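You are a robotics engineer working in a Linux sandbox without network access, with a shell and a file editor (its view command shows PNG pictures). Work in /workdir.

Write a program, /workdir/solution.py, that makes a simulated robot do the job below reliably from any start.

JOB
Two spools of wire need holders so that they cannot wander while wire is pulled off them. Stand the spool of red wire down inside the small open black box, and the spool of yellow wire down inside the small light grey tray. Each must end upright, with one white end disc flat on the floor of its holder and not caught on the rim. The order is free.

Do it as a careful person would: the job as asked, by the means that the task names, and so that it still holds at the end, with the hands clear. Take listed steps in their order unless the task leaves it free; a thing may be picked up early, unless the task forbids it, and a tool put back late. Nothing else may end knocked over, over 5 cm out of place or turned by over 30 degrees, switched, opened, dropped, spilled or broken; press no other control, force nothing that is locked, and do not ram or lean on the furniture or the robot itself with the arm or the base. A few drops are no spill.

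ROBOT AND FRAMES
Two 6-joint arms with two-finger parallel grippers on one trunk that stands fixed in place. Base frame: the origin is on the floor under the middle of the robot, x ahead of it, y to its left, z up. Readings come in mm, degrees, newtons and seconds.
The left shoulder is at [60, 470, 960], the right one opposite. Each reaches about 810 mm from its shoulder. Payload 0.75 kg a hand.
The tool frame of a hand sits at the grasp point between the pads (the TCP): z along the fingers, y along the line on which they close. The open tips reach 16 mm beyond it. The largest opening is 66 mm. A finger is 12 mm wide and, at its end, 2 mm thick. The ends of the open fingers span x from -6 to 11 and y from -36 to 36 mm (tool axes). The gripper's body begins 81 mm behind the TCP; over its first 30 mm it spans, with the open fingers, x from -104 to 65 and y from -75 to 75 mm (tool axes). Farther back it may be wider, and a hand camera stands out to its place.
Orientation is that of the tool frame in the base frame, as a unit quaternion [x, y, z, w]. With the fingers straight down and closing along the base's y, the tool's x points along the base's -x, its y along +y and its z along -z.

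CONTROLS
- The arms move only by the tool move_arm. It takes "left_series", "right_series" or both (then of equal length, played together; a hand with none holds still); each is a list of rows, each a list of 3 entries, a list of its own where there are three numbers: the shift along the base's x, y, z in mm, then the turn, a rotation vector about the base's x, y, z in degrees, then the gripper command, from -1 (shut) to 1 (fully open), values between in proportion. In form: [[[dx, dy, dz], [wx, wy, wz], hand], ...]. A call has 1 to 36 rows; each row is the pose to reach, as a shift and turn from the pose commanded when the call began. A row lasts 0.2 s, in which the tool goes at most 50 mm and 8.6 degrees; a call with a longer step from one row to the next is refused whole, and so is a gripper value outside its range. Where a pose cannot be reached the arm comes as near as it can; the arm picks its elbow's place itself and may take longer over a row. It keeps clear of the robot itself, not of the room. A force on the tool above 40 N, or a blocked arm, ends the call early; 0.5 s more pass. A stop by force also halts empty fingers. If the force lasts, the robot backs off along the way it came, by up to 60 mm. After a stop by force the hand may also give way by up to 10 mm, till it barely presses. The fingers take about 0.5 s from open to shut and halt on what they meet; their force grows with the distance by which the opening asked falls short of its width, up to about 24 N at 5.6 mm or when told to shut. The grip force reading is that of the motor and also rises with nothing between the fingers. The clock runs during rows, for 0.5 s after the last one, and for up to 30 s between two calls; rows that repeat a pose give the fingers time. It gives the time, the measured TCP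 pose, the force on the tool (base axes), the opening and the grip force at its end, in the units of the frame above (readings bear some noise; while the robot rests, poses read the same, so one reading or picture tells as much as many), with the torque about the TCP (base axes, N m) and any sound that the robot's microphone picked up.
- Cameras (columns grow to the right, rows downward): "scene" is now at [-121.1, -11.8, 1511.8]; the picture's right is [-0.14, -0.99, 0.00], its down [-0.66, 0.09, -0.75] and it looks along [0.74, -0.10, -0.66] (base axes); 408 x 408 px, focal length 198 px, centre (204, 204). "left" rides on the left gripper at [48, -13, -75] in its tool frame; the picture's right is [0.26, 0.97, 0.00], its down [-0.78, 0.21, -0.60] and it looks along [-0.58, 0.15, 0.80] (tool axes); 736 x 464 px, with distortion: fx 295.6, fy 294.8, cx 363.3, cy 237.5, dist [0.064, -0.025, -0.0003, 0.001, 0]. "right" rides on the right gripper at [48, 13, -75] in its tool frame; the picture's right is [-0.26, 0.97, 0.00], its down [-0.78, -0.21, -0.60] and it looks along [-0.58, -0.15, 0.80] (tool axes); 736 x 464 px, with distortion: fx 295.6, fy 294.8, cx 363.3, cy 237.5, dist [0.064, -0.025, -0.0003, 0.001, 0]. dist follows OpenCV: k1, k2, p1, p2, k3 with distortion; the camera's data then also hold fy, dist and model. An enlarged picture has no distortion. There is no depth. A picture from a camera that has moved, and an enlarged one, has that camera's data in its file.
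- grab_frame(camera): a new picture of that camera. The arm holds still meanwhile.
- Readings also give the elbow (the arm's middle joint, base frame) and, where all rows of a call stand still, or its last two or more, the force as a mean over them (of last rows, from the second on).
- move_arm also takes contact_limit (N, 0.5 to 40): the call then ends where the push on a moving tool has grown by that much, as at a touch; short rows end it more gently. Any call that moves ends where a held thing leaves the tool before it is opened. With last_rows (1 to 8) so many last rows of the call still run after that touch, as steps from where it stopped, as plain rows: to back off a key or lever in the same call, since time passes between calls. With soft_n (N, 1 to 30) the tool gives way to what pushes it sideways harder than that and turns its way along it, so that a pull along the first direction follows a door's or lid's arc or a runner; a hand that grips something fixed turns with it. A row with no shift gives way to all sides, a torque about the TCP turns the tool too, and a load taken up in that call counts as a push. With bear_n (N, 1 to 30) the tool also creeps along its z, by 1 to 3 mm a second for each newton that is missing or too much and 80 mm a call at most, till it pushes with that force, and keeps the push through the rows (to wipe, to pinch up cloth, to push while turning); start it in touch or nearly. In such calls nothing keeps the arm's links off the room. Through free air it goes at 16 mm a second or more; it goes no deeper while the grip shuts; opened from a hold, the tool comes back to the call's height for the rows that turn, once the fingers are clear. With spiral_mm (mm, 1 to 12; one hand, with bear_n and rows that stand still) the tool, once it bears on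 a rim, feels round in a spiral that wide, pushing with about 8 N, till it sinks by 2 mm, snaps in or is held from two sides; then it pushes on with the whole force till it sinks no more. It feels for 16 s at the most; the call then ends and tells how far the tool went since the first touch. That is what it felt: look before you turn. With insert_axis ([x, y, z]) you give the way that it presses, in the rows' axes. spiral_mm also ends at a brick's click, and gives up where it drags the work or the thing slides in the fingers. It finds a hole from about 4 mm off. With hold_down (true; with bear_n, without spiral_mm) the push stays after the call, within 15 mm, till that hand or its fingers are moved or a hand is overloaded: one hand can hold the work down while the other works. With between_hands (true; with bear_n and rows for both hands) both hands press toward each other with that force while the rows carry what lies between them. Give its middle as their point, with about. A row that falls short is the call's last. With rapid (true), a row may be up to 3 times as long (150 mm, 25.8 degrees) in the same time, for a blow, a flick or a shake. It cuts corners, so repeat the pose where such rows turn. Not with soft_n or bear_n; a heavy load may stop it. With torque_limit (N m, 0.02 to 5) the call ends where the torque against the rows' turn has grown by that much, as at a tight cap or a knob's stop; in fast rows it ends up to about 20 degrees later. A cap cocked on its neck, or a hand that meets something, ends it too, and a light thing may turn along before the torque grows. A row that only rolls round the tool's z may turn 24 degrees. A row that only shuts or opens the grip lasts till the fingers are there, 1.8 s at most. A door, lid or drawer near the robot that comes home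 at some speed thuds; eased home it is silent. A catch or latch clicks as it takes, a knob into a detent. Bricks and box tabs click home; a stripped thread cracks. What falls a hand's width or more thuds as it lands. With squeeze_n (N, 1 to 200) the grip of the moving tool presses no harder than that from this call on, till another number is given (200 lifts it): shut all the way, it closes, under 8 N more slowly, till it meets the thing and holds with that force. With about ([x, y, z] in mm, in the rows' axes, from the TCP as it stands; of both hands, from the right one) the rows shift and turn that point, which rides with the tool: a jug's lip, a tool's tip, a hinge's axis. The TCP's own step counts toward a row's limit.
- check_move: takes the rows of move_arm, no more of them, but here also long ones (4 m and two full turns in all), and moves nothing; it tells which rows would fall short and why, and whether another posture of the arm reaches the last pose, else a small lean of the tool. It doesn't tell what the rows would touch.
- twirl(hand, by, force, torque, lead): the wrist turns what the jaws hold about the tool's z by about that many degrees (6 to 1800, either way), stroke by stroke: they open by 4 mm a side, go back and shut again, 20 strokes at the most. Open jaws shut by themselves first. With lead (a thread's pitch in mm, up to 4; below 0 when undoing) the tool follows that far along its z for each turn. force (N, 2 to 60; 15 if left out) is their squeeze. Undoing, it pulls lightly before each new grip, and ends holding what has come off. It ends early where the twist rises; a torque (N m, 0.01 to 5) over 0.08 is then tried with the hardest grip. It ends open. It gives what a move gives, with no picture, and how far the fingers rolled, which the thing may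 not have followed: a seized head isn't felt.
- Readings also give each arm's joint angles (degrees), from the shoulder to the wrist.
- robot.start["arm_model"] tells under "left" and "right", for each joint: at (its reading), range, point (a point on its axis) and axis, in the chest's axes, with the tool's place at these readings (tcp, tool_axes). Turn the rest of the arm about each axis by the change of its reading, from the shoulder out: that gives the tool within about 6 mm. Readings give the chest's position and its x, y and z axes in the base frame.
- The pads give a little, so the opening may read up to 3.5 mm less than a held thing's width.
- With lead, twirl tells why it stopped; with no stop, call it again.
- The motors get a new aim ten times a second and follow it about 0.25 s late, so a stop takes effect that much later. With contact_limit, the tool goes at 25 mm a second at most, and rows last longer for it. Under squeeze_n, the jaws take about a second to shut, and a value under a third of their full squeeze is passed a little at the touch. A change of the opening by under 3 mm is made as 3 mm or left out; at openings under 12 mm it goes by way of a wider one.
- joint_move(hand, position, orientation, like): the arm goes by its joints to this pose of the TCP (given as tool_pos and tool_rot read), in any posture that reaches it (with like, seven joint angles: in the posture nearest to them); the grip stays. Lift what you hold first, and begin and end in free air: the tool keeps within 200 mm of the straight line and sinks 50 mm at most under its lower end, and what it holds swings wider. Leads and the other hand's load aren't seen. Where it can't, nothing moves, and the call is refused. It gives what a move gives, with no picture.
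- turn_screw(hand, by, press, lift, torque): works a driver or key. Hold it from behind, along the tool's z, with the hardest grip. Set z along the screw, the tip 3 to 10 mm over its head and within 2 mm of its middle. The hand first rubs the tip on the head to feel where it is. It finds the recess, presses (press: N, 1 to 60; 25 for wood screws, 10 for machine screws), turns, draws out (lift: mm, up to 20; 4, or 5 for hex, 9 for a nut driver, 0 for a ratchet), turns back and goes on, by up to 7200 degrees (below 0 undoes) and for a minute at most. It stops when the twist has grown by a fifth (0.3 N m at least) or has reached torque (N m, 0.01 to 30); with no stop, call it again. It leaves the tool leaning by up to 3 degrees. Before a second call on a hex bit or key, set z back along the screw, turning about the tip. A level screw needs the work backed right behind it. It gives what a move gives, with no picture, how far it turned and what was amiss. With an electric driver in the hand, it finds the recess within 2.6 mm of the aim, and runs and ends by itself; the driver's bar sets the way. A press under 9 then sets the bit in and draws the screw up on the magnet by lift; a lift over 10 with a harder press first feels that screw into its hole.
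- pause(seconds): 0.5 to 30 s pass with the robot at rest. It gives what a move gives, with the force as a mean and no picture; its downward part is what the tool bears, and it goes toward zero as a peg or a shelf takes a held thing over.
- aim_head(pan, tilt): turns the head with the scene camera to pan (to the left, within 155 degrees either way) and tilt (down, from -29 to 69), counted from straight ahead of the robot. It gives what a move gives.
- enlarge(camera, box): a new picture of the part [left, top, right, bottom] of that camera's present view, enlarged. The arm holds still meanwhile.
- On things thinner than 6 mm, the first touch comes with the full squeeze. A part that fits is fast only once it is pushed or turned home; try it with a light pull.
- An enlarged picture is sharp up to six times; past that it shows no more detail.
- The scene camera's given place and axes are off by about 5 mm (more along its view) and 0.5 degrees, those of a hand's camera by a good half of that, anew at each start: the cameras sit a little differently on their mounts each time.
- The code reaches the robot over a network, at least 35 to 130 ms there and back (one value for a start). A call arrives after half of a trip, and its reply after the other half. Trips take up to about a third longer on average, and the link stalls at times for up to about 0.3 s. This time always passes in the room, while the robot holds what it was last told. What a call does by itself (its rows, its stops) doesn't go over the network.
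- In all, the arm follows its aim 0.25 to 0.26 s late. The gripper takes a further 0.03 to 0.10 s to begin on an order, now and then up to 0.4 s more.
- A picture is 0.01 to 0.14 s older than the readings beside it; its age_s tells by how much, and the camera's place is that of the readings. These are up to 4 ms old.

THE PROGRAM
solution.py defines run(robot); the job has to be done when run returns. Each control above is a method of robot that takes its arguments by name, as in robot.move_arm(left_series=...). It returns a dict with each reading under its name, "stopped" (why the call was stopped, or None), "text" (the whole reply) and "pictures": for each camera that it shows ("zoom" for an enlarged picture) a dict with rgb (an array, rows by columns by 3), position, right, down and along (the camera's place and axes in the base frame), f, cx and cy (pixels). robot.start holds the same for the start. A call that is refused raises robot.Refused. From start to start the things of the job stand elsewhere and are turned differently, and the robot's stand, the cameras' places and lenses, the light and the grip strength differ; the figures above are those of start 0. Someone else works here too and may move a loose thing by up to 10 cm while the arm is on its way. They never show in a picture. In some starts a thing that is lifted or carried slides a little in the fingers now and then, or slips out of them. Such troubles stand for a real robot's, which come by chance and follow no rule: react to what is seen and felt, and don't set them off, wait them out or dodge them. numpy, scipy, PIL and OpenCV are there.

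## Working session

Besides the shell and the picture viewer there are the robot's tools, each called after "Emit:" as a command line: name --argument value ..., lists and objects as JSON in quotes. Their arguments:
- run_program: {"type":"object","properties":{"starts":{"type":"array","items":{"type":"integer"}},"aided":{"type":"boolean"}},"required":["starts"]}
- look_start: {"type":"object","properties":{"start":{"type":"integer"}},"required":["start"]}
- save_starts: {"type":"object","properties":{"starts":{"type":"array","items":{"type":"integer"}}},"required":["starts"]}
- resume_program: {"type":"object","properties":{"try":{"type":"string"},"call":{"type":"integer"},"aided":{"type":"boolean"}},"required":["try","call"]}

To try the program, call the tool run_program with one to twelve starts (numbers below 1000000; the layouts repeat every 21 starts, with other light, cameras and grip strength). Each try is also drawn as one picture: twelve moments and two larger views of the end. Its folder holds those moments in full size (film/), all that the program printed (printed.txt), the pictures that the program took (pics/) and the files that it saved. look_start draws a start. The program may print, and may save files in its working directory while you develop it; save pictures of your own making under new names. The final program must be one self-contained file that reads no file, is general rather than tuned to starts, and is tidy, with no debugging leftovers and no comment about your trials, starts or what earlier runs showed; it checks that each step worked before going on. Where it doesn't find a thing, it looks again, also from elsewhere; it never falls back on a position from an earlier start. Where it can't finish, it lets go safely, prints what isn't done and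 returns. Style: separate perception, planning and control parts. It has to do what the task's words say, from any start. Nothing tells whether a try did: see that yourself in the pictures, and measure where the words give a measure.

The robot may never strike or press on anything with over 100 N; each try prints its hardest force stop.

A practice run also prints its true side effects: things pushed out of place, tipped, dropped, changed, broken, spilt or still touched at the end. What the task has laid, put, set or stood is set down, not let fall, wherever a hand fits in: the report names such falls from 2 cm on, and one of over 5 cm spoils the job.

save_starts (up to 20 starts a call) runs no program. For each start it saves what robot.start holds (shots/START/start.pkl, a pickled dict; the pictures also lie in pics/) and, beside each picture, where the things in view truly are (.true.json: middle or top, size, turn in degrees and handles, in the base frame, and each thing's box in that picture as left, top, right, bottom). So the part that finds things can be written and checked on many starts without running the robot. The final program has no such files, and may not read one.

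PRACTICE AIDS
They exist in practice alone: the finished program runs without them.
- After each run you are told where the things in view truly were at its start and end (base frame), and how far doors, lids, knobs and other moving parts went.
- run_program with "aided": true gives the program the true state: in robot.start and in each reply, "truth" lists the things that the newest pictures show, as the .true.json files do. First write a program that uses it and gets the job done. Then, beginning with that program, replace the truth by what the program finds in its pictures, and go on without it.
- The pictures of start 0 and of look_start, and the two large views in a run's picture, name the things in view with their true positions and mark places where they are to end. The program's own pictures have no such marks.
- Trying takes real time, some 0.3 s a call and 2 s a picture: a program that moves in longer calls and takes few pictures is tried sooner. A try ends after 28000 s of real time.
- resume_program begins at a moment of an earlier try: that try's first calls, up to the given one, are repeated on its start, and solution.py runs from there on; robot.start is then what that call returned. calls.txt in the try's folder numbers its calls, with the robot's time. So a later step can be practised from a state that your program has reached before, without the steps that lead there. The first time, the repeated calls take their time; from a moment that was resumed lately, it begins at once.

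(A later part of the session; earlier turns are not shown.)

Emit:
run_program --starts '[1,25,30]' --aided true

```text
start 1: the program ran to its end; ended at 113 s after 76 calls; force stops 0; side effects: none; picture: runs/009_start1/film.png
truly, at the start (base frame, mm): red wire spool middle [348.0, 184.0, 779.0], turned -88.0 degrees; antistatic box top [510.0, 219.0, 762.0], turned 27.0 degrees; yellow wire spool middle [323.0, -40.0, 779.0], turned 57.0 degrees; offcut tray top [487.0, -85.0, 762.0], turned 76.0 degrees; antistatic box middle [510.0, 219.0, 775.0], turned 27.0 degrees; offcut tray middle [487.0, -85.0, 770.0], turned 76.0 degrees; index card middle [575.0, 335.0, 760.0], turned -90.0 degrees; antistatic brush middle [620.0, -65.0, 773.0], turned -15.0 degrees; cable offcut middle [443.0, 480.0, 762.0], turned -90.0 degrees; antistatic box lid middle [610.0, -180.0, 764.0], turned -90.0 degrees; ink pad middle [690.0, 235.0, 768.0], turned -90.0 degrees; flux remover spray trigger middle [745.0, -46.0, 940.0], turned to -0.0 degrees (shut 0.0, open 20.0); green wire spool middle [665.0, 70.0, 779.0], turned -90.0 degrees; rubber stamp middle [690.0, 350.0, 799.0], turned -90.0 degrees; flux remover spray middle [755.0, -75.0, 872.0], turned -70.0 degrees
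truly, at the end (base frame, mm): red wire spool middle [511.0, 218.0, 781.0], turned -86.0 degrees; antistatic box top [510.0, 219.0, 762.0], turned 27.0 degrees; yellow wire spool middle [488.0, -84.0, 781.0], turned 33.0 degrees; offcut tray top [487.0, -85.0, 762.0], turned 76.0 degrees; antistatic box middle [510.0, 219.0, 775.0], turned 27.0 degrees; index card middle [575.0, 335.0, 760.0], turned -90.0 degrees
truly, parts that move: flux remover spray trigger turns from 0 (shut) to 20 (open) degrees: -0 at the start, -0 to -0 on the way, -0 at the end
yellow spool: stopped in row 7 (right hand): the held thing left the tool; the commanded pose is now the measured one
red spool in the black box: done
yellow spool in the grey tray: done

start 25: the program ran to its end; ended at 106 s after 76 calls; force stops 0; side effects: none; picture: runs/009_start25/film.png
truly, at the start (base frame, mm): red wire spool middle [358.0, 163.0, 779.0], turned -74.0 degrees; antistatic box top [364.0, 45.0, 762.0], turned 23.0 degrees; yellow wire spool middle [314.0, -173.0, 779.0], turned -38.0 degrees; offcut tray top [444.0, -82.0, 762.0], turned 1.0 degrees; antistatic box middle [364.0, 45.0, 775.0], turned 23.0 degrees; offcut tray middle [444.0, -82.0, 770.0], turned 1.0 degrees; antistatic box lid middle [560.0, -230.0, 764.0], turned -90.0 degrees; antistatic brush middle [570.0, -115.0, 773.0], turned -15.0 degrees; flux remover spray trigger middle [694.0, -96.0, 940.0], turned to -0.0 degrees (shut 0.0, open 20.0); index card middle [525.0, 285.0, 760.0], turned -90.0 degrees; flux remover spray middle [705.0, -125.0, 872.0], turned -70.0 degrees; green wire spool middle [615.0, 20.0, 779.0], turned -90.0 degrees; sponge middle [685.0, -235.0, 776.0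]; ink pad middle [640.0, 185.0, 768.0], turned -90.0 degrees; cable offcut middle [393.0, 430.0, 762.0], turned -90.0 degrees; cable offcut middle [423.0, 430.0, 762.0], turned -90.0 degrees
truly, at the end (base frame, mm): red wire spool middle [365.0, 45.0, 781.0], turned -71.0 degrees; antistatic box top [364.0, 45.0, 762.0], turned 23.0 degrees; yellow wire spool middle [444.0, -81.0, 781.0], turned -42.0 degrees; offcut tray top [444.0, -82.0, 762.0], turned 1.0 degrees; index card middle [525.0, 285.0, 760.0], turned -90.0 degrees; antistatic box lid middle [560.0, -230.0, 764.0], turned -90.0 degrees; antistatic box middle [364.0, 45.0, 775.0], turned 23.0 degrees; offcut tray middle [444.0, -82.0, 770.0], turned 1.0 degrees
truly, parts that move: flux remover spray trigger turns from 0 (shut) to 20 (open) degrees: -0 at the start, -0 to -0 on the way, -0 at the end
red spool: stopped in row 5 (left hand): the held thing left the tool; the commanded pose is now the measured one
red spool in the black box: done
yellow spool in the grey tray: done

start 30: the program ran to its end; ended at 92 s after 66 calls; force stops 0; side effects: none; picture: runs/009_start30/film.png
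truly, at the start (base frame, mm): red wire spool middle [348.0, 153.0, 779.0], turned -53.0 degrees; antistatic box top [454.0, 93.0, 762.0], turned -174.0 degrees; yellow wire spool middle [412.0, -73.0, 779.0], turned -57.0 degrees; offcut tray top [487.0, -179.0, 762.0], turned 74.0 degrees; antistatic box middle [454.0, 93.0, 775.0], turned -174.0 degrees; offcut tray middle [487.0, -179.0, 770.0], turned 74.0 degrees; index card middle [575.0, 285.0, 760.0], turned -90.0 degrees; antistatic brush middle [620.0, -115.0, 773.0], turned -15.0 degrees; antistatic box lid middle [610.0, -230.0, 764.0], turned -90.0 degrees; green wire spool middle [665.0, 20.0, 779.0], turned -90.0 degrees; ink pad middle [690.0, 185.0, 768.0], turned -90.0 degrees; flux remover spray trigger middle [744.0, -96.0, 940.0], turned to -0.0 degrees (shut 0.0, open 20.0)
truly, at the end (base frame, mm): red wire spool middle [454.0, 94.0, 781.0], turned -60.0 degrees; antistatic box top [454.0, 93.0, 762.0], turned -174.0 degrees; yellow wire spool middle [489.0, -180.0, 781.0], turned -69.0 degrees; offcut tray top [487.0, -179.0, 762.0], turned 74.0 degrees; offcut tray middle [487.0, -179.0, 770.0], turned 74.0 degrees; index card middle [575.0, 285.0, 760.0], turned -90.0 degrees; antistatic box middle [454.0, 93.0, 775.0], turned -174.0 degrees
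truly, parts that move: flux remover spray trigger turns from 0 (shut) to 20 (open) degrees: -0 at the start, -0 to -0 on the way, -0 at the end
red spool in the black box: done
yellow spool in the grey tray: done
```

```bash
cd /workdir; ls; ls dev runs; wc -l dev/part*.py; cat dev/part0.py
```

```text
dev
lay.py
pics
runs
shots
solution.py
start0
dev:
__pycache__
an1.py
an2.py
an3.py
an4.py
an5.py
base.py
devtrace.py
fr008.pkl
kin.py
lg.sh
mont.py
ovm.py
part0.py
part1.py
part2.py
part3.py
part4.py
replay.py
seq008.pkl
t1.py
t2.py
t3.py
t4.py
t5.py
t6.py
v1
viz.py
wrapper.py

runs:
002_start1
003_start0
004_start2
004_start3
005_start0
005_start1
005_start5
005_start6
005_start7
005_start8
006_start0
007_start3
008_start0
008_start1
008_start10
008_start2
008_start4
008_start5
008_start6
008_start7
008_start8
008_start9
009_start1
009_start25
009_start30
  124 dev/part0.py
  432 dev/part1.py
  285 dev/part2.py
  250 dev/part3.py
  233 dev/part4.py
 1324 total
"""Stand the red wire spool in the black box and the yellow one in the grey tray.

The head camera finds the things; the hand camera then measures the spool and its
holder against models of their shapes and steers the hand in small steps.
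Lengths are in mm and angles in degrees, in the robot's base frame unless noted.
"""
from dataclasses import dataclass

import cv2
import numpy as np
from scipy.spatial.transform import Rotation

UP = np.array([0.0, 0.0, 1.0])
BENCH_Z = 760.0
WORK_AREA = ((150.0, 720.0), (-600.0, 600.0))


# =============================================================================
# Geometry
# =============================================================================

def turn(vector):
    """Rotation matrix of a rotation vector."""
    return Rotation.from_rotvec(vector, degrees=True).as_matrix()


def turn_vector(matrix):
    """Rotation vector of a rotation matrix."""
    return Rotation.from_matrix(matrix).as_rotvec(degrees=True)


def turn_onto(a, b):
    """Smallest rotation that takes the unit vector a onto the unit vector b."""
    axis = np.cross(a, b)
    sine = np.linalg.norm(axis)
    return turn(axis / max(sine, 1e-12) * np.degrees(np.arctan2(sine, a @ b)))


def swing(axis, a, b):
    """Angle by which a must turn about the unit axis to point as b does."""
    return float(np.degrees(np.arctan2(axis @ np.cross(a, b), a @ b - (a @ axis) * (b @ axis))))


def unit(vectors):
    return vectors / np.maximum(np.linalg.norm(vectors, axis=-1, keepdims=True), 1e-9)


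def heading(vector):
    return float(np.degrees(np.arctan2(vector[1], vector[0])))


def wrap(angle, period=360.0):
    return (angle + period / 2) % period - period / 2


def ring(count, radius=1.0, z=0.0):
    """Points on a level circle about the origin."""
    angles = np.linspace(0, 2 * np.pi, count, endpoint=False)
    return np.stack([radius * np.cos(angles), radius * np.sin(angles), np.full(count, z)], axis=1)


def grid(*axes):
    return np.stack(np.meshgrid(*axes, indexing="ij"), axis=-1).reshape(-1, len(axes))


def square(half, step, heights=(0.0,)):
    """Shifts that cover a level square."""
    steps = np.arange(-half, half + step / 2, step)
    return grid(steps, steps, heights)


def ramp(value, zero, one):
    return np.clip((value - zero) / (one - zero), 0.0, 1.0)


@dataclass
class Pose:
    rot: np.ndarray
    pos: np.ndarray

    @staticmethod
    def level(pos, yaw=0.0):
        return Pose(turn(UP * yaw), np.array(pos, float))

    def __matmul__(self, other):
        return Pose(self.rot @ other.rot, self.apply(other.pos))

    def apply(self, points):
        return np.asarray(points) @ self.rot.T + self.pos

    def local(self, points):
        return (np.asarray(points) - self.pos) @ self.rot

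    def inverse(self):
        return Pose(self.rot.T, -self.pos @ self.rot)

    def shifted(self, shift):
        return Pose(self.rot, self.pos + shift)

    def spun(self, angle):
        """This pose turned about its own z."""
        return Pose(self.rot @ turn(UP * angle), self.pos)

    def flipped(self):
        return Pose(self.rot * [1, -1, -1], self.pos)

    def stepped(self, step):
        """This pose after a shift (step[:3]) and a turn about its own origin (step[3:])."""
        return Pose(turn(step[3:]) @ self.rot, self.pos + step[:3])

    def step_to(self, other):
        return np.r_[other.pos - self.pos, turn_vector(other.rot @ self.rot.T)]

    @property
    def axis(self):
        return self.rot[:, 2]

    @property
    def yaw(self):
        return heading(self.rot[:, 0])

    @property
    def tilt(self):
        return float(np.degrees(np.arccos(np.clip(self.axis[2], -1, 1))))
```

```bash
cd /workdir; cat dev/part1.py
```

```text
from part0 import *
def note(*a): HOOK[0](*a)
HOOK=[lambda *a: None]
#---

# =============================================================================
# Perception
# =============================================================================

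RED = np.array([1.0, 0.0, 0.0])
BLUE = np.array([0.0, 0.0, 1.0])
GREY = np.ones(3) / 3
WARMTH = RED - BLUE

# How far a thing's shift and turn may be expected to differ from what is assumed.
STANDING = [20.0, 20.0, 0.01, 0.01, 0.01, 20.0]
AT_KNOWN_HEIGHT = [20.0, 20.0, 0.01, 15.0, 15.0, 15.0]


class View:
    """A picture freed of distortion, with its camera and soft maps of what the pixels show."""

    def __init__(self, picture):
        rgb = np.asarray(picture["rgb"], np.float32)
        self.f = picture["f"]
        self.centre = np.array([picture["cx"], picture["cy"]]) - 0.5
        self.clear = np.ones(rgb.shape[:2], np.float32)
        if "dist" in picture:
            ideal = np.array([[self.f, 0, self.centre[0]], [0, self.f, self.centre[1]], [0, 0, 1]])
            lens = ideal.copy()
            lens[1, 1] = picture.get("fy", self.f)
            dist = np.asarray(picture["dist"], float)
            rgb = cv2.undistort(rgb, lens, dist, None, ideal)
            self.clear = np.float32(cv2.undistort(self.clear, lens, dist, None, ideal) > 0.99)
        axes = np.array([picture["right"], picture["down"], picture["along"]]).T
        self.camera = Pose(Rotation.from_matrix(axes).as_matrix(), np.array(picture["position"], float))
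        self.rgb = cv2.GaussianBlur(rgb, (0, 0), 0.6)
        self._classify()

    def _classify(self):
        """Colour classes, all measured against the wooden bench top in the same picture."""
        r, g, b = np.moveaxis(self.rgb, -1, 0)
        warmth = (r - b) / (r + b + 40)
        hue = (g - b) / np.maximum(r - b, 1)
        wooden = (warmth > 0.08) & (hue > 0.25) & (hue < 0.7) & (r > 70)
        if wooden.sum() < 200:
            wooden = self.clear > 0
        wood_warmth = max(float(np.median(warmth[wooden])), 0.08)
        self.level = float(np.median(r[wooden]))
        self.warm = ramp(warmth, 0.3 * wood_warmth, 0.65 * wood_warmth)
        self.dark = ramp(r, 0.62 * self.level, 0.45 * self.level)
        self.pale = (1 - self.warm) * (1 - self.dark)
        self.blue = b / self.level
        self.wire = {
            "red": ramp(warmth, 0.12, 0.22) * ramp(hue, 0.25, 0.12),
            "yellow": ramp(warmth, 0.12, 0.22) * ramp(hue, 0.62, 0.75) * ramp(hue, 1.4, 1.2),
        }
        self.wood = self.warm * (1 - self.dark) * ramp(hue, 0.2, 0.28) * ramp(hue, 0.75, 0.67)

    def project(self, points):
        local = self.camera.local(points)
        return self.f * local[..., :2] / np.maximum(local[..., 2:], 1.0) + self.centre

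    def scale(self, point):
        """Pixels per mm at a point."""
        return self.f / max(self.camera.local(point)[2], 1.0)

    @staticmethod
    def sample(image, pixels):
        """Values at a two-dimensional array of pixel places; zero outside the picture."""
        return cv2.remap(np.float32(image), np.float32(pixels), None, cv2.INTER_LINEAR)

    def mean(self, image, points, unseen=0.5):
        """Mean of an image over each row of points, leaving out hidden ones."""
        if not points.size:
            return np.full(len(points), unseen)
        pixels = self.project(points)
        seen = self.sample(self.clear, pixels)
        slack = 0.03 * points.shape[1] + 0.5
        return ((self.sample(image, pixels) * seen).sum(1) + slack * unseen) / (seen.sum(1) + slack)

    def hide(self, pose, hulls):
        """Blank out a thing made of convex hulls, so that it is not taken for what lies behind it."""
        for hull in hulls:
            outline = cv2.convexHull(np.int32(np.round(self.project(pose.apply(hull)))))
            cv2.fillConvexPoly(self.clear, outline, 0.0)


@dataclass
class Edges:
    """Points on a model's visible edges. `rise` weighs R, G and B into a value that grows toward `across`."""
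    points: np.ndarray
    along: np.ndarray
    across: np.ndarray
    rise: np.ndarray
    weight: np.ndarray

    @staticmethod
    def make(points, along, across, rise, weight=1.0, keep=slice(None)):
        vectors = (np.broadcast_to(part, points.shape)[keep] for part in (points, along, across, rise))
        return Edges(*vectors, np.full(len(points), weight)[keep])

    @staticmethod
    def join(groups):
        return Edges(*(np.concatenate(parts) for parts in zip(*(vars(group).values() for group in groups))))


class Spool:
    """Two white discs with wire between them. The origin is its middle, z its axis."""
    RADIUS, HALF, DISC, HOLE, CORE = 27.9, 19.0, 2.0, 8.7, 23.0
    INNER = HALF - DISC
    WIRE, BORE, NOTHING, WHITE = range(4)
    DRUMS = ((INNER, HALF, RADIUS, WHITE), (-HALF, -INNER, RADIUS, WHITE), (-INNER, INNER, CORE, WIRE))

    def __init__(self, colour=None):
        self.colour = colour

    @classmethod
    def hang(cls, rot):
        """How far the lowest point of a spool so turned lies below its middle."""
        return float(cls.HALF * abs(rot[2, 2]) + cls.RADIUS * np.linalg.norm(rot[:2, 2]))

    @classmethod
    def hulls(cls, margin=0.0):
        return [np.concatenate([ring(32, radius + margin, z) for z in (low - margin / 2, high + margin / 2)])
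                for low, high, radius, _ in cls.DRUMS]

    def _trace(self, eye, points):
        """What the ray from the eye through each point meets first."""
        rays = points - eye + 1e-9
        spread, toward = (rays[:, :2] ** 2).sum(1), -rays[:, :2] @ eye[:2]
        kind, nearest = np.full(len(rays), self.NOTHING), np.full(len(rays), 1e3)
        for low, high, radius, surface in self.DRUMS:
            chord = np.sqrt(np.maximum(toward ** 2 - spread * (eye[:2] @ eye[:2] - radius ** 2), 0.0))
            ends = np.sort((np.array([low, high]) - eye[2]) / rays[:, 2:], axis=1)
            enter = np.maximum(ends[:, 0], (toward - chord) / spread)
            first = (enter < np.minimum(ends[:, 1], (toward + chord) / spread)) & (enter < nearest)
            kind[first], nearest[first] = surface, enter[first]
        off_axis = np.linalg.norm(eye[:2] + nearest[:, None] * rays[:, :2], axis=1)
        return np.where((kind == self.WHITE) & (off_axis < self.HOLE), self.BORE, kind)

    def _contour(self, eye, points, along, weight):
        """Those points that show as a clean edge. The later of the surfaces' numbers is the bluer side."""
        across = unit(np.cross(along, points - eye))
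        sides = [self._trace(eye, points + step * across) for step in (-1.2, -0.05, 0.05, 1.2)]
        clean = (sides[0] == sides[1]) & (sides[1] != sides[2]) & (sides[2] == sides[3])
        return Edges.make(points, along, across * np.sign(sides[2] - sides[1])[:, None], BLUE, weight, clean)

    def edges(self, eye):
        groups = []
        for count, radius, heights, weight in ((72, self.RADIUS, (self.HALF, self.INNER), 1.0),
                                               (36, self.HOLE, (self.HALF,), 1.0),
                                               (72, self.CORE, (self.INNER,), 0.5)):
            points = np.concatenate([ring(count, radius, end * z) for z in heights for end in (1, -1)])
            groups.append(self._contour(eye, points, np.cross(UP, points) / radius, weight))
        flank = np.degrees(np.arccos(self.CORE / max(np.linalg.norm(eye[:2]), self.CORE)))
        line = grid([self.CORE], [0.0], np.linspace(-14.0, 14.0, 12))
        points = np.concatenate([line @ turn(UP * (heading(eye) + angle)).T for angle in (flank, -flank)])
        return Edges.join(groups + [self._contour(eye, points, UP, 0.5)])

    def _patches(self, pose, view):
        """Points that show in the picture well inside each kind of surface, and just outside the spool."""
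        eye = pose.local(view.camera.pos)
        points = square(42, 1.5).reshape(57, 57, 3) @ turn_onto(UP, unit(eye)).T
        kinds = self._trace(eye, points.reshape(-1, 3)).reshape(57, 57)
        near = cv2.dilate(np.uint8(kinds != self.NOTHING), np.ones((9, 9), np.uint8))
        masks = [cv2.erode(np.uint8(kinds == kind), np.ones((3, 3), np.uint8)) & near for kind in range(4)]
        return [pose.apply(points[::2, ::2][mask[::2, ::2] > 0]) for mask in masks]

    def likeness(self, view, pose, shifts):
        """How much the picture looks like this spool at each shift of the pose, from 0 to 1."""
        patches = self._patches(pose, view)
        wire, bore, around, white = (points + shifts[:, None] for points in patches)
        bright = np.maximum(view.mean(view.blue, white, 1.0), 0.05)
        colour = view.wire.get(self.colour, np.zeros_like(view.blue))
        marks = [view.mean(colour, wire),
                 ramp(view.mean(view.blue, bore) / bright, 0.95, 0.6),
                 ramp(view.mean(view.blue, around) / bright, 1.0, 0.5) * (1 - view.mean(colour, around, 0.0)),
                 view.mean(view.pale, white)]
        weights = np.sqrt([len(points) for points in patches]) * [bool(self.colour), 1, 1, 1]
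        return np.average(marks, axis=0, weights=weights) ** 2

    def wire_share(self, view, pose):
        """The share of the wire in sight that has this spool's colour; one half if none is in sight."""
        return float(view.mean(view.wire[self.colour], self._patches(pose, view)[self.WIRE][None])[0])


class Holder:
    """An open oblong box. The origin is the middle of the rim, x its long direction."""
    WALL = FLOOR = 2.0
    NORMALS = np.array([[1.0, 0, 0], [0, 1.0, 0], [-1.0, 0, 0], [0, -1.0, 0]])

    def __init__(self, name, length, width, height, black, lean_limit):
        self.name, self.height, self.black, self.lean_limit = name, height, black, lean_limit
        self.half = np.array([length / 2, width / 2, 0.0])
        self.play = self.half[:2] - self.WALL - Spool.RADIUS
        self.depth = height - self.FLOOR

    def _line(self, normal, inset, z, spacing=2.5):
        along = np.cross(UP, normal)
        reach = np.abs(along) @ self.half - max(inset, 0.0) - 2.0
        places = np.linspace(-reach, reach, int(2 * reach / spacing) + 1)[:, None]
        return normal * (np.abs(normal) @ self.half - inset) + places * along + z * UP

    def walls(self):
        return np.concatenate([self._line(normal, inset, -share * self.height, 4.0) for normal in self.NORMALS
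                               for inset, share in ((0.0, 0.0), (self.WALL, 0.0), (1.0, 0.3), (1.0, 0.6))])

    def seats(self, pose, spool, slack):
        """Whether a spool stands upright on the floor of this holder, allowing for errors of `slack` mm."""
        inside = pose.inverse() @ spool
        sunk = abs(inside.pos[2] - Spool.HALF + self.depth) < slack
        return bool(sunk and inside.tilt < 1.5 * slack and np.all(np.abs(inside.pos[:2]) < self.play + slack))

    def _faces(self, normal, eye):
        return normal @ eye > np.abs(normal) @ self.half

    def edges(self, eye):
        outline = RED - 0.7 * BLUE if self.black else WARMTH
        groups = []
        for normal in self.NORMALS:
            along = np.cross(UP, normal)
            beyond = normal @ eye - np.abs(normal) @ self.half
            facing = self._faces(normal, eye)
            groups.append(Edges.make(self._line(normal, 0.0, -self.height * facing), along, normal, outline))
            if beyond > 0.12 * eye[2]:
                groups.append(Edges.make(self._line(normal, 0.0, 0.0), along, normal, -GREY, 0.5))
            if beyond < -0.12 * eye[2]:
                groups.append(Edges.make(self._line(normal, self.WALL, 0.0), along, normal, GREY, 0.5))
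            if facing != self._faces(along, eye):
                corner = (normal + along) * self.half - np.arange(2.0, self.height - 1, 3.0)[:, None] * UP
                groups.append(Edges.make(corner, UP, normal + along, outline))
        return Edges.join(groups)

    def likeness(self, view, pose, shifts):
        """How much the picture looks like this holder at each shift of the pose, from 0 to 1."""
        def mean(image, points):
            return view.mean(image, pose.apply(points) + shifts[:, None])
        eye = pose.local(view.camera.pos)
        own = view.dark if self.black else view.pale
        other = 1 - view.dark if self.black else view.warm
        sides = []
        for normal in self.NORMALS:
            z = -self.height * self._faces(normal, eye)
            inside = np.concatenate([self._line(normal, inset, z, 9.0) for inset in (2.5, 6.0, 16.0)])
            outside = np.concatenate([self._line(normal, inset, z, 9.0) for inset in (-2.5, -6.0)])
            sides.append(mean(own, inside) * mean(other, outside))
        return np.mean(sides, axis=0)


class Fingers:
    """The two wedge-shaped fingers as their own camera sees them, in the tool frame."""
    TIP_Z = 16.0
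    OUTLINE = (((8.5, -0.1, 16.0), (0.4, -0.1, 16.0), 10, (0.0, -1.0, 0.0)),
               ((-2.2, 0.2, 13.0), (-10.0, 2.3, -9.0), 14, (0.0, -1.0, 0.0)),
               ((10.3, 0.0, 13.0), (12.5, 16.9, -9.0), 14, (0.0, 1.0, 1.0)))

    def __init__(self, gap):
        self.pad = np.array([0.0, gap / 2, 0.0])

    def edges(self, eye):
        groups = []
        for mirror in ([1, 1, 1], [1, -1, 1]):
            for start, end, count, outward in self.OUTLINE:
                points = (np.linspace(start, end, count) + self.pad) * mirror
                groups.append(Edges.make(points, unit(points[1] - points[0]), np.multiply(outward, mirror), RED))
        return Edges.join(groups)

    def hulls(self):
        tip = grid([-2.5, 11.5], [-1.2, 3.5], [self.TIP_Z + 1]) + self.pad
        root = grid([-23.0, 21.0], [2.5, 27.0], [-35.0]) + self.pad
        knuckle = grid([-34.0, 29.0], [3.0, 27.0], [-60.0]) + self.pad
        return [np.concatenate(pair) * mirror for pair in ((tip, root), (root, knuckle))
                for mirror in ([1, 1, 1], [1, -1, 1])]


HOLDERS = {"red": Holder("black box", 90.0, 65.0, 30.0, black=True, lean_limit=20.0),
           "yellow": Holder("grey tray", 90.0, 70.0, 20.0, black=False, lean_limit=30.0)}
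SPOOLS = {colour: Spool(colour) for colour in HOLDERS}


@dataclass
class Fit:
    """A model's pose in a picture, the share of its visible edges that were found, and how sure it is."""
    pose: Pose
    support: float
    count: int
    spread: np.ndarray

    def good(self, support=0.6, count=25):
        return self.support >= support and self.count >= count


def match_edges(view, edges, pose, reach):
    """Look across each model edge for the picture's edge, up to `reach` pixels away."""
    pixels = view.project(pose.apply(edges.points))
    along = unit(view.project(pose.apply(edges.points + 0.1 * edges.along)) - pixels)
    normals = along[:, ::-1] * [1, -1]
    across = view.project(pose.apply(edges.points + 0.1 * edges.across)) - pixels
    normals *= np.where((normals * across).sum(1) < 0, -1.0, 1.0)[:, None]

    offsets = np.arange(-reach - 1.5, reach + 1.51, 0.5)
    places = pixels[:, None] + offsets[:, None] * normals[:, None]
    colours = sum(view.sample(view.rgb, places + side * along[:, None]) for side in (-1.5, 0, 1.5)) / 3
    profile = np.einsum("nkc,nc->nk", colours, edges.rise) / view.level
    clear = view.sample(view.clear, places) > 0.99
    slope = profile[:, 4:] - profile[:, :-4]
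    usable = clear[:, 4:] & clear[:, :-4]
    before, here, after = slope[:, :-2], slope[:, 1:-1], slope[:, 2:]
    peaks = (here >= before) & (here > after) & usable[:, :-2] & usable[:, 2:]
    merit = np.where(peaks, here, 0) * np.exp(-0.5 * (offsets[3:-3] / reach) ** 2)
    pick = np.arange(len(pixels)), merit.argmax(1)
    bend = np.minimum(before[pick] - 2 * here[pick] + after[pick], -1e-9)
    offset = offsets[3:-3][pick[1]] + 0.25 * np.clip((before[pick] - after[pick]) / bend, -1, 1)
    strength = ramp(here[pick] * peaks[pick], 0.015, 0.08)
    visible = usable[:, usable.shape[1] // 2]
    return pixels + offset[:, None] * normals, normals, strength * visible, visible


def fit_model(view, model, pose, freedom, reach, prior=None):
    """Move a model till its edges lie on the picture's.

    `freedom` tells how far the shift and the turn may be expected to differ from `prior`,
    `reach` how many mm from the model's edges the search begins.
    """
    prior = prior or pose
    stiffness = 1 / np.asarray(freedom, float) ** 2
    first = float(np.clip(reach * view.scale(pose.pos), 2.5, 16.0))
    for pixels in np.geomspace(first, 2.0, 6):
        edges = model.edges(pose.local(view.camera.pos))
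        found, normals, strength, visible = match_edges(view, edges, pose, np.ceil(pixels))

        def misses(trial):
            return ((view.project(trial.apply(edges.points)) - found) * normals).sum(1)

        for limit in np.array([1.5, 1.0, 0.7]) * pixels:
            miss = misses(pose)
            slopes = np.stack([(misses(pose.stepped(step)) - miss) / 0.01 for step in 0.01 * np.eye(6)], axis=1)
            weight = edges.weight * strength * np.maximum(1 - (miss / limit) ** 2, 0) ** 2
            normal_matrix = slopes.T @ (weight[:, None] * slopes) + np.diag(stiffness)
            pull = slopes.T @ (weight * miss) + stiffness * prior.step_to(pose)
            pose = pose.stepped(-np.linalg.solve(normal_matrix, pull))
    main = visible & (edges.weight == 1.0)
    hits = main & (strength > 0.3) & (np.abs(misses(pose)) < 1.2)
    spread = np.sqrt(np.diag(np.linalg.inv(normal_matrix)))
    return Fit(pose, hits.sum() / max(main.sum(), 1), int(hits.sum()), spread)


def search(view, model, poses, shifts):
    """The best of all shifts of all poses, with its likeness."""
    scores = np.array([model.likeness(view, pose, shifts) for pose in poses])
    which, where = np.unravel_index(scores.argmax(), scores.shape)
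    return poses[which].shifted(shifts[where]), float(scores.max())


def bench_map(view, image, z):
    """Points 4 mm apart over the work area at height z, and what an image shows at them."""
    xs, ys = (np.arange(low, high, 4.0) for low, high in WORK_AREA)
    points = grid(xs, ys, [z]).reshape(len(xs), len(ys), 3)
    return points, view.sample(image * view.clear, view.project(points))


def spots(view, image, z, count):
    """Places at height z where a patch of about a spool's size stands out in an image."""
    points, values = bench_map(view, image, z)
    values = cv2.GaussianBlur(values, (0, 0), 4) - cv2.GaussianBlur(values, (0, 0), 12)
    places = []
    while len(places) < count and values.max() > 0.03:
        places.append(points[np.unravel_index(values.argmax(), values.shape)])
        values[np.linalg.norm(points - places[-1], axis=-1) < 45] = 0
    return places


def free_places(view):
    """Points on the bench with bare wood all around them, and how far that reaches."""
    points, wood = bench_map(view, view.wood, BENCH_Z)
    bare = np.pad(np.uint8(cv2.medianBlur(wood, 3) > 0.3), 1)
    room = 4.0 * cv2.distanceTransform(bare, cv2.DIST_L2, 5)[1:-1, 1:-1]
    return points[room > 55], room[room > 55]


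def find_standing(view):
    """All spools, of any colour, that stand upright on the bench or in a holder."""
    found, model = [], Spool()
    for spot in spots(view, view.pale * np.minimum(view.blue, 1.0), BENCH_Z + 2 * Spool.HALF, 20):
        pose, likeness = search(view, model, [Pose.level(spot - Spool.HALF * UP)], square(30, 3))
        if likeness > 0.55:
            fit = fit_model(view, model, pose, STANDING, 4)
            if fit.good(0.65) and all(np.linalg.norm(fit.pose.pos - other.pos) > 40 for other in found):
                found.append(fit.pose)
    return found


def attitudes(place):
    """Poses with the axis in all directions, about 15 degrees apart."""
    poses = [Pose.level(place)]
    for tilt in range(15, 91, 15):
        for direction in ring(round(24 * np.sin(np.radians(tilt)))):
            poses.append(Pose(turn(direction * tilt), place))
    return poses


def find_spool(view, model, place):
    """The pose of this spool near a place, standing, leaning or lying, or None."""
    pose, _ = search(view, model, attitudes(place), square(24, 4))
    pose, _ = search(view, model, attitudes(pose.pos), square(4, 2))
    fit = fit_model(view, model, pose, AT_KNOWN_HEIGHT, 4)
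    likeness = model.likeness(view, fit.pose, np.zeros((1, 3)))[0]
    note('spool', view, model, fit, pose)
    note('  likeness', likeness, 'wire', model.wire_share(view, fit.pose), 'tilt', fit.pose.tilt)
    if not (fit.good(0.45) and likeness > 0.4 and model.wire_share(view, fit.pose) > 0.3):
        return None
    pose = fit.pose if fit.pose.tilt <= 90 else fit.pose.flipped()
    rot = np.eye(3) if pose.tilt < 9 else pose.rot
    sight = pose.pos - view.camera.pos
    return Pose(rot, pose.pos + sight * (BENCH_Z + Spool.hang(rot) - pose.pos[2]) / sight[2])


def find_holder(view, holder, spools):
    """The holder's pose, or None. The spools must have been blanked out in the view."""
    seeds = spots(view, view.dark if holder.black else view.pale, BENCH_Z + holder.height / 2, 12)
    candidates = []
    for x, y, _ in seeds + [spool.pos for spool in spools]:
        poses = [Pose.level([x, y, BENCH_Z + holder.height], yaw) for yaw in range(0, 180, 12)]
        candidates.append(search(view, holder, poses, square(20, 4)))
    best, best_merit = None, 0.0
    for pose, _ in sorted(candidates, key=lambda candidate: -candidate[1])[:3]:
        fit = fit_model(view, holder, pose, STANDING, 5)
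        likeness = holder.likeness(view, fit.pose, np.zeros((1, 3)))[0]
        if fit.good(0.65) and likeness > 0.45 and likeness * fit.support > best_merit:
            best, best_merit = fit.pose, likeness * fit.support
    return best
```

```bash
cd /workdir; cat dev/part2.py
```

```text
from part1 import *
#---

# =============================================================================
# Planning
# =============================================================================

FINGERS_DOWN = np.diag([-1.0, 1.0, -1.0])
GRIP_POINT = np.array([3.0, 0.0, 2.0])
EASY_REACH = 580.0
FULL_REACH = 601.0


class Arm:
    """Kinematics of one arm, from the robot's own description of it."""
    JOINTS = [0, 1, 3, 4, 5, 6]

    def __init__(self, start, side):
        model = start["arm_model"][side]
        chest = Pose(np.array(start["chest axes"]).T, np.array(start["chest position"]))
        self.side = side
        self.zero = np.array(model["at"])[self.JOINTS]
        self.ranges = np.array(model["range"])[self.JOINTS]
        self.points = chest.apply(model["point"])[self.JOINTS]
        self.axes = unit(np.array(model["axis"])[self.JOINTS] @ chest.rot.T)
        tool_axes = Rotation.from_matrix(chest.rot @ np.array(model["tool_axes"]).T).as_matrix()
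        self.tool = Pose(tool_axes, chest.apply(model["tcp"]))
        self.shoulder = self.points[1]
        self.wrist = self.tool.local(self.points[4])

    def forward(self, joints, point=np.zeros(3)):
        """The tool's pose, and how a point of the tool shifts and turns with each joint."""
        link, pivots, axes = Pose.level(np.zeros(3)), [], []
        for pivot, axis, rot in zip(self.points, self.axes, turn(self.axes * (joints - self.zero)[:, None])):
            pivots.append(link.apply(pivot))
            axes.append(link.rot @ axis)
            link = link @ Pose(rot, pivot - rot @ pivot)
        tool = link @ self.tool
        return tool, np.vstack([np.radians(np.cross(axes, tool.apply(point) - pivots)).T, np.transpose(axes)])

    def inverse(self, tool):
        """The joint angles for a pose, with the elbow and the wrist bent the way they are at the start."""
        def bend(cosine, now):
            return np.sign(now) * np.degrees(np.arccos(np.clip(cosine, -1, 1))) - now

        post, hinge, _, forearm, pitch, roll = self.axes
        upper, lower = self.points[2] - self.shoulder, self.points[4] - self.points[2]
        target = tool.apply(self.wrist) - self.shoulder
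        base = swing(post, upper + lower, target)
        span = (target @ target - upper @ upper - lower @ lower) / np.sqrt(4 * (upper @ upper) * (lower @ lower))
        elbow = bend(span, swing(hinge, upper, lower))
        shoulder = swing(hinge, upper + turn(hinge * elbow) @ lower, target @ turn(post * base))
        rest = (turn(post * base) @ turn(hinge * (shoulder + elbow))).T @ tool.rot @ self.tool.rot.T
        wrist = bend(forearm @ rest @ roll, swing(pitch, forearm, roll))
        twist = swing(forearm, turn(pitch * wrist) @ roll, rest @ roll)
        spin = swing(roll, pitch, (turn(forearm * twist) @ turn(pitch * wrist)).T @ rest @ pitch)
        return wrap(self.zero + [base, shoulder, elbow, twist, wrist, spin])

    def stretch(self, tool):
        return float(np.linalg.norm(tool.apply(self.wrist) - self.shoulder))

    def distance(self, points):
        """Level distance from the shoulder."""
        return np.linalg.norm((points - self.shoulder)[..., :2], axis=-1)

    def strain(self, tool):
        """A cost for holding the tool so; infinite out of reach, near a joint's end or with a straight wrist."""
        stretch = self.stretch(tool)
        if stretch > EASY_REACH + 12:
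            return np.inf
        joints = self.inverse(tool)
        twist, wrist, spin = np.abs(joints[3:])
        if np.any(joints < self.ranges[:, 0] + 12) or np.any(joints > self.ranges[:, 1] - 12):
            return np.inf
        if wrist < 18 or twist > 110:
            return np.inf
        return max(stretch - EASY_REACH, 0.0) + 0.06 * (twist + spin) + 0.4 * max(30 - wrist, 0.0)

    def within_reach(self, tool, point):
        """The pose, leaned outward about a point of the tool as far as it takes to reach it."""
        place = tool.apply(point)
        sideways = turn(UP * heading(place - self.shoulder))[:, 1]
        for _ in range(60):
            if self.stretch(tool) <= FULL_REACH:
                break
            tool = tool_at(place, turn(-0.5 * sideways) @ tool.rot, point)
        return tool


def tool_turn(yaw, lean):
    """Fingers that close across the direction `yaw` and point down, `lean` degrees toward it."""
    return turn(UP * yaw) @ turn([0.0, -lean, 0.0]) @ FINGERS_DOWN


def tool_at(place, rot, point=GRIP_POINT):
    """The pose with this turn that has a point of the tool at that place."""
    return Pose(rot, place - rot @ point)


def backed(tool, distance):
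    """The pose drawn back along the fingers."""
    return tool.shifted(-distance * tool.axis)


@dataclass
class Grip:
    """A way to hold a spool: the tool's pose in the spool's frame, and its lean when the spool rests."""
    tool: Pose
    lean: float
    width: float
    cost: float


def rim_grip(lean, depth):
    """Across the edge of one disc, the fingertips reaching `depth` beyond its face."""
    point = np.array([GRIP_POINT[0], 0.0, Fingers.TIP_Z - depth])
    return Grip(tool_at(Spool.HALF * UP, tool_turn(0.0, lean), point), lean, 2 * Spool.RADIUS, 2.0 * (14 - depth))


RIM_GRIPS = [rim_grip(lean, depth) for depth in (14.0, 8.0) for lean in sorted(range(-50, 51, 5), key=abs)]
FACE_GRIP = Grip(tool_at(np.array([18.0, 0.0, 0.0]), np.array([[0.0, 0, -1], [-1, 0, 0], [0, 1, 0]])),
                 0.0, 2 * Spool.HALF, 70.0)


@dataclass
class Scene:
    """What is on the bench: spools by colour, holders by their spool's colour, other spools, and free places."""
    spools: dict
    holders: dict
    others: list
    free: tuple

    def shows(self, colour):
        return colour in self.spools and colour in self.holders

    def seated(self, colour):
        return self.shows(colour) and HOLDERS[colour].seats(self.holders[colour], self.spools[colour], slack=4.0)

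    def other_spools(self, colour):
        return self.others + [pose for name, pose in self.spools.items() if name != colour]

    def obstacles(self, colour):
        """Points on all things but the spool of this colour."""
        points = [pose.apply(np.concatenate(Spool.hulls())[::2]) for pose in self.other_spools(colour)]
        points += [pose.apply(HOLDERS[name].walls()) for name, pose in self.holders.items()]
        return np.concatenate(points + [np.zeros((1, 3))])


@dataclass
class Plan:
    """How one arm moves a spool: into its holder, or to `goal` on the bench if `holder` is None."""
    side: str
    colour: str
    grip: Grip
    spool: Pose
    rot: np.ndarray
    goal: Pose
    holder: Holder
    obstacles: np.ndarray
    cost: float


def room_for_hand(tool, obstacles):
    """How far the open fingers, and how far the gripper's body with its camera, are from hitting anything."""
    def nearest(gaps):
        gaps = np.array(gaps)
        return float((np.linalg.norm(np.maximum(gaps, 0.0), axis=0) + np.minimum(gaps.max(0), 0.0)).min())

    x, y, z = tool.local(obstacles).T
    up = np.maximum(Fingers.TIP_Z - z, 0.0)
    fingers = nearest([np.maximum(x - 10 - 0.2 * up, -1 - 0.4 * up - x),
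                       np.maximum(np.abs(y) - 35 - 0.5 * up, 33 - np.abs(y)), z - Fingers.TIP_Z])
    body = nearest([np.maximum(x - 72, -104 - x), np.abs(y) - 75, z + 62])
    tips, corners = grid([-1.0, 10.0], [-35.0, 35.0], [Fingers.TIP_Z]), grid([-104.0, 72.0], [-75.0, 75.0], [-62.0])
    return (min(fingers, tool.apply(tips)[:, 2].min() - BENCH_Z),
            min(body, tool.apply(corners)[:, 2].min() - BENCH_Z))


def pose_cost(arm, tool, obstacles, wanted_room):
    """A cost for having the hand at this pose round a spool; infinite where it can't be there."""
    lean = 180 - tool.tilt
    if lean > 56 or arm.stretch(tool.shifted(50 * UP)) > FULL_REACH:
        return np.inf
    strain = arm.strain(tool)
    if not np.isfinite(strain):
        return np.inf
    fingers, body = room_for_hand(tool, obstacles)
    if fingers < -2 or body < 12:
        return np.inf
    return 0.3 * lean + strain + 3 * max(wanted_room - fingers, 0) + 10 * max(3 - fingers, 0) + 0.7 * max(35 - body, 0)


def best_pick(arm, grip, spool, obstacles):
    """The cost of taking a spool with this grip, and the spool's pose so turned that the grip fits best."""
    options = [end.spun(angle) for end in (spool, spool.flipped()) for angle in range(0, 360, 6)]
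    costs = [pose_cost(arm, option @ grip.tool, obstacles, 10.0) for option in options]
    return min(costs), options[int(np.argmin(costs))]


def resting(rot, held, place):
    """The tool pose with this turn at which the held spool has its lowest point at the height of `place`."""
    return tool_at(place + Spool.hang(rot @ held.rot) * UP, rot, held.pos)


def best_rest(arm, grip, place, holder, obstacles):
    """The cost of setting a spool down with this grip, and the tool's turn for it.

    On the open bench the spool may be let go while it still leans a little; it then settles by itself.
    """
    best, held = (np.inf, None), grip.tool.inverse()
    for left_over in (0.0,) if holder or abs(grip.lean) < 30 else (0.0, 10.0, 20.0):
        for yaw in range(0, 360, 6):
            rot = tool_turn(yaw, grip.lean - np.sign(grip.lean) * left_over)
            cost = 0.7 * left_over + pose_cost(arm, resting(rot, held, place), obstacles, 6.0 if holder else 10.0)
            if cost < best[0]:
                best = (cost, rot)
    return best


def plan_move(arm, scene, colour, spool, goal, holder, bound=np.inf):
    """The best plan for this arm that costs less than `bound`, or None."""
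    obstacles, best = scene.obstacles(colour), None
    place = goal.pos - holder.depth * UP if holder else goal.pos
    for grip in RIM_GRIPS + [FACE_GRIP]:
        cost = grip.cost + (2 * max(abs(grip.lean) - holder.lean_limit, 0) if holder else 0)
        if cost + 0.3 * abs(grip.lean) >= bound or (spool.tilt < 1 and grip.lean < 0):
            continue
        pick_cost, turned = best_pick(arm, grip, spool, obstacles)
        if cost + pick_cost < bound:
            rest_cost, rot = best_rest(arm, grip, place, holder, obstacles)
            if cost + pick_cost + rest_cost < bound:
                bound = cost + pick_cost + rest_cost
                best = Plan(arm.side, colour, grip, turned, rot, goal, holder, obstacles, bound)
    return best


def plan_into_holder(arms, scene, colour, spool):
    goal, best = scene.holders[colour], None
    if spool.tilt < 1 and all(np.linalg.norm(other.pos - goal.pos) > 55 for other in scene.other_spools(colour)):
        for arm in arms:
            bound = best.cost if best else np.inf
            best = plan_move(arm, scene, colour, spool, goal, HOLDERS[colour], bound) or best
    return best


def bench_places(free, near, arms, count):
    """Free places close to a point that these arms reach with ease, the best first."""
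    points, room = free
    costs = 0.2 * np.linalg.norm((points - near)[:, :2], axis=1) + np.maximum(85 - room, 0)
    for arm in arms:
        costs += np.maximum(np.abs(arm.distance(points) - 460) - 100, 0)
    places = []
    for point in points[np.argsort(costs)]:
        if point[0] < 560 and all(np.linalg.norm(point - place) > 90 for place in places):
            places.append(point)
        if len(places) == count:
            break
    return places


def plan_job(arms, scene, colour):
    """The next move for this spool: into its holder, or first to a better place on the bench, or None."""
    spool, detour = scene.spools[colour], 30.0
    best = plan_into_holder(arms, scene, colour, spool)
    if best and best.cost < 2 * detour:
        return best
    bound = best.cost if best else np.inf
    last_arm = min(arms, key=lambda arm: arm.distance(scene.holders[colour].pos))
    for arm in arms:
        for place in bench_places(scene.free, spool.pos, [arm, last_arm], 2):
            then = plan_into_holder([last_arm], scene, colour, Pose.level(place + Spool.HALF * UP))
            if then:
                plan = plan_move(arm, scene, colour, spool, Pose.level(place), None, bound - then.cost - detour)
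                if plan:
                    best, bound = plan, plan.cost + then.cost + detour
    return best


def carry_height(obstacles, start, end):
    """The height for a spool's lowest point at which it clears everything on a straight way."""
    way = (end - start)[:2]
    offsets = (obstacles - start)[:, :2]
    shares = np.clip(offsets @ way / max(way @ way, 1.0), 0, 1)
    in_the_way = np.linalg.norm(offsets - shares[:, None] * way, axis=1) < Spool.RADIUS + 20
    return obstacles[in_the_way, 2].max(initial=BENCH_Z + 28) + 16
```

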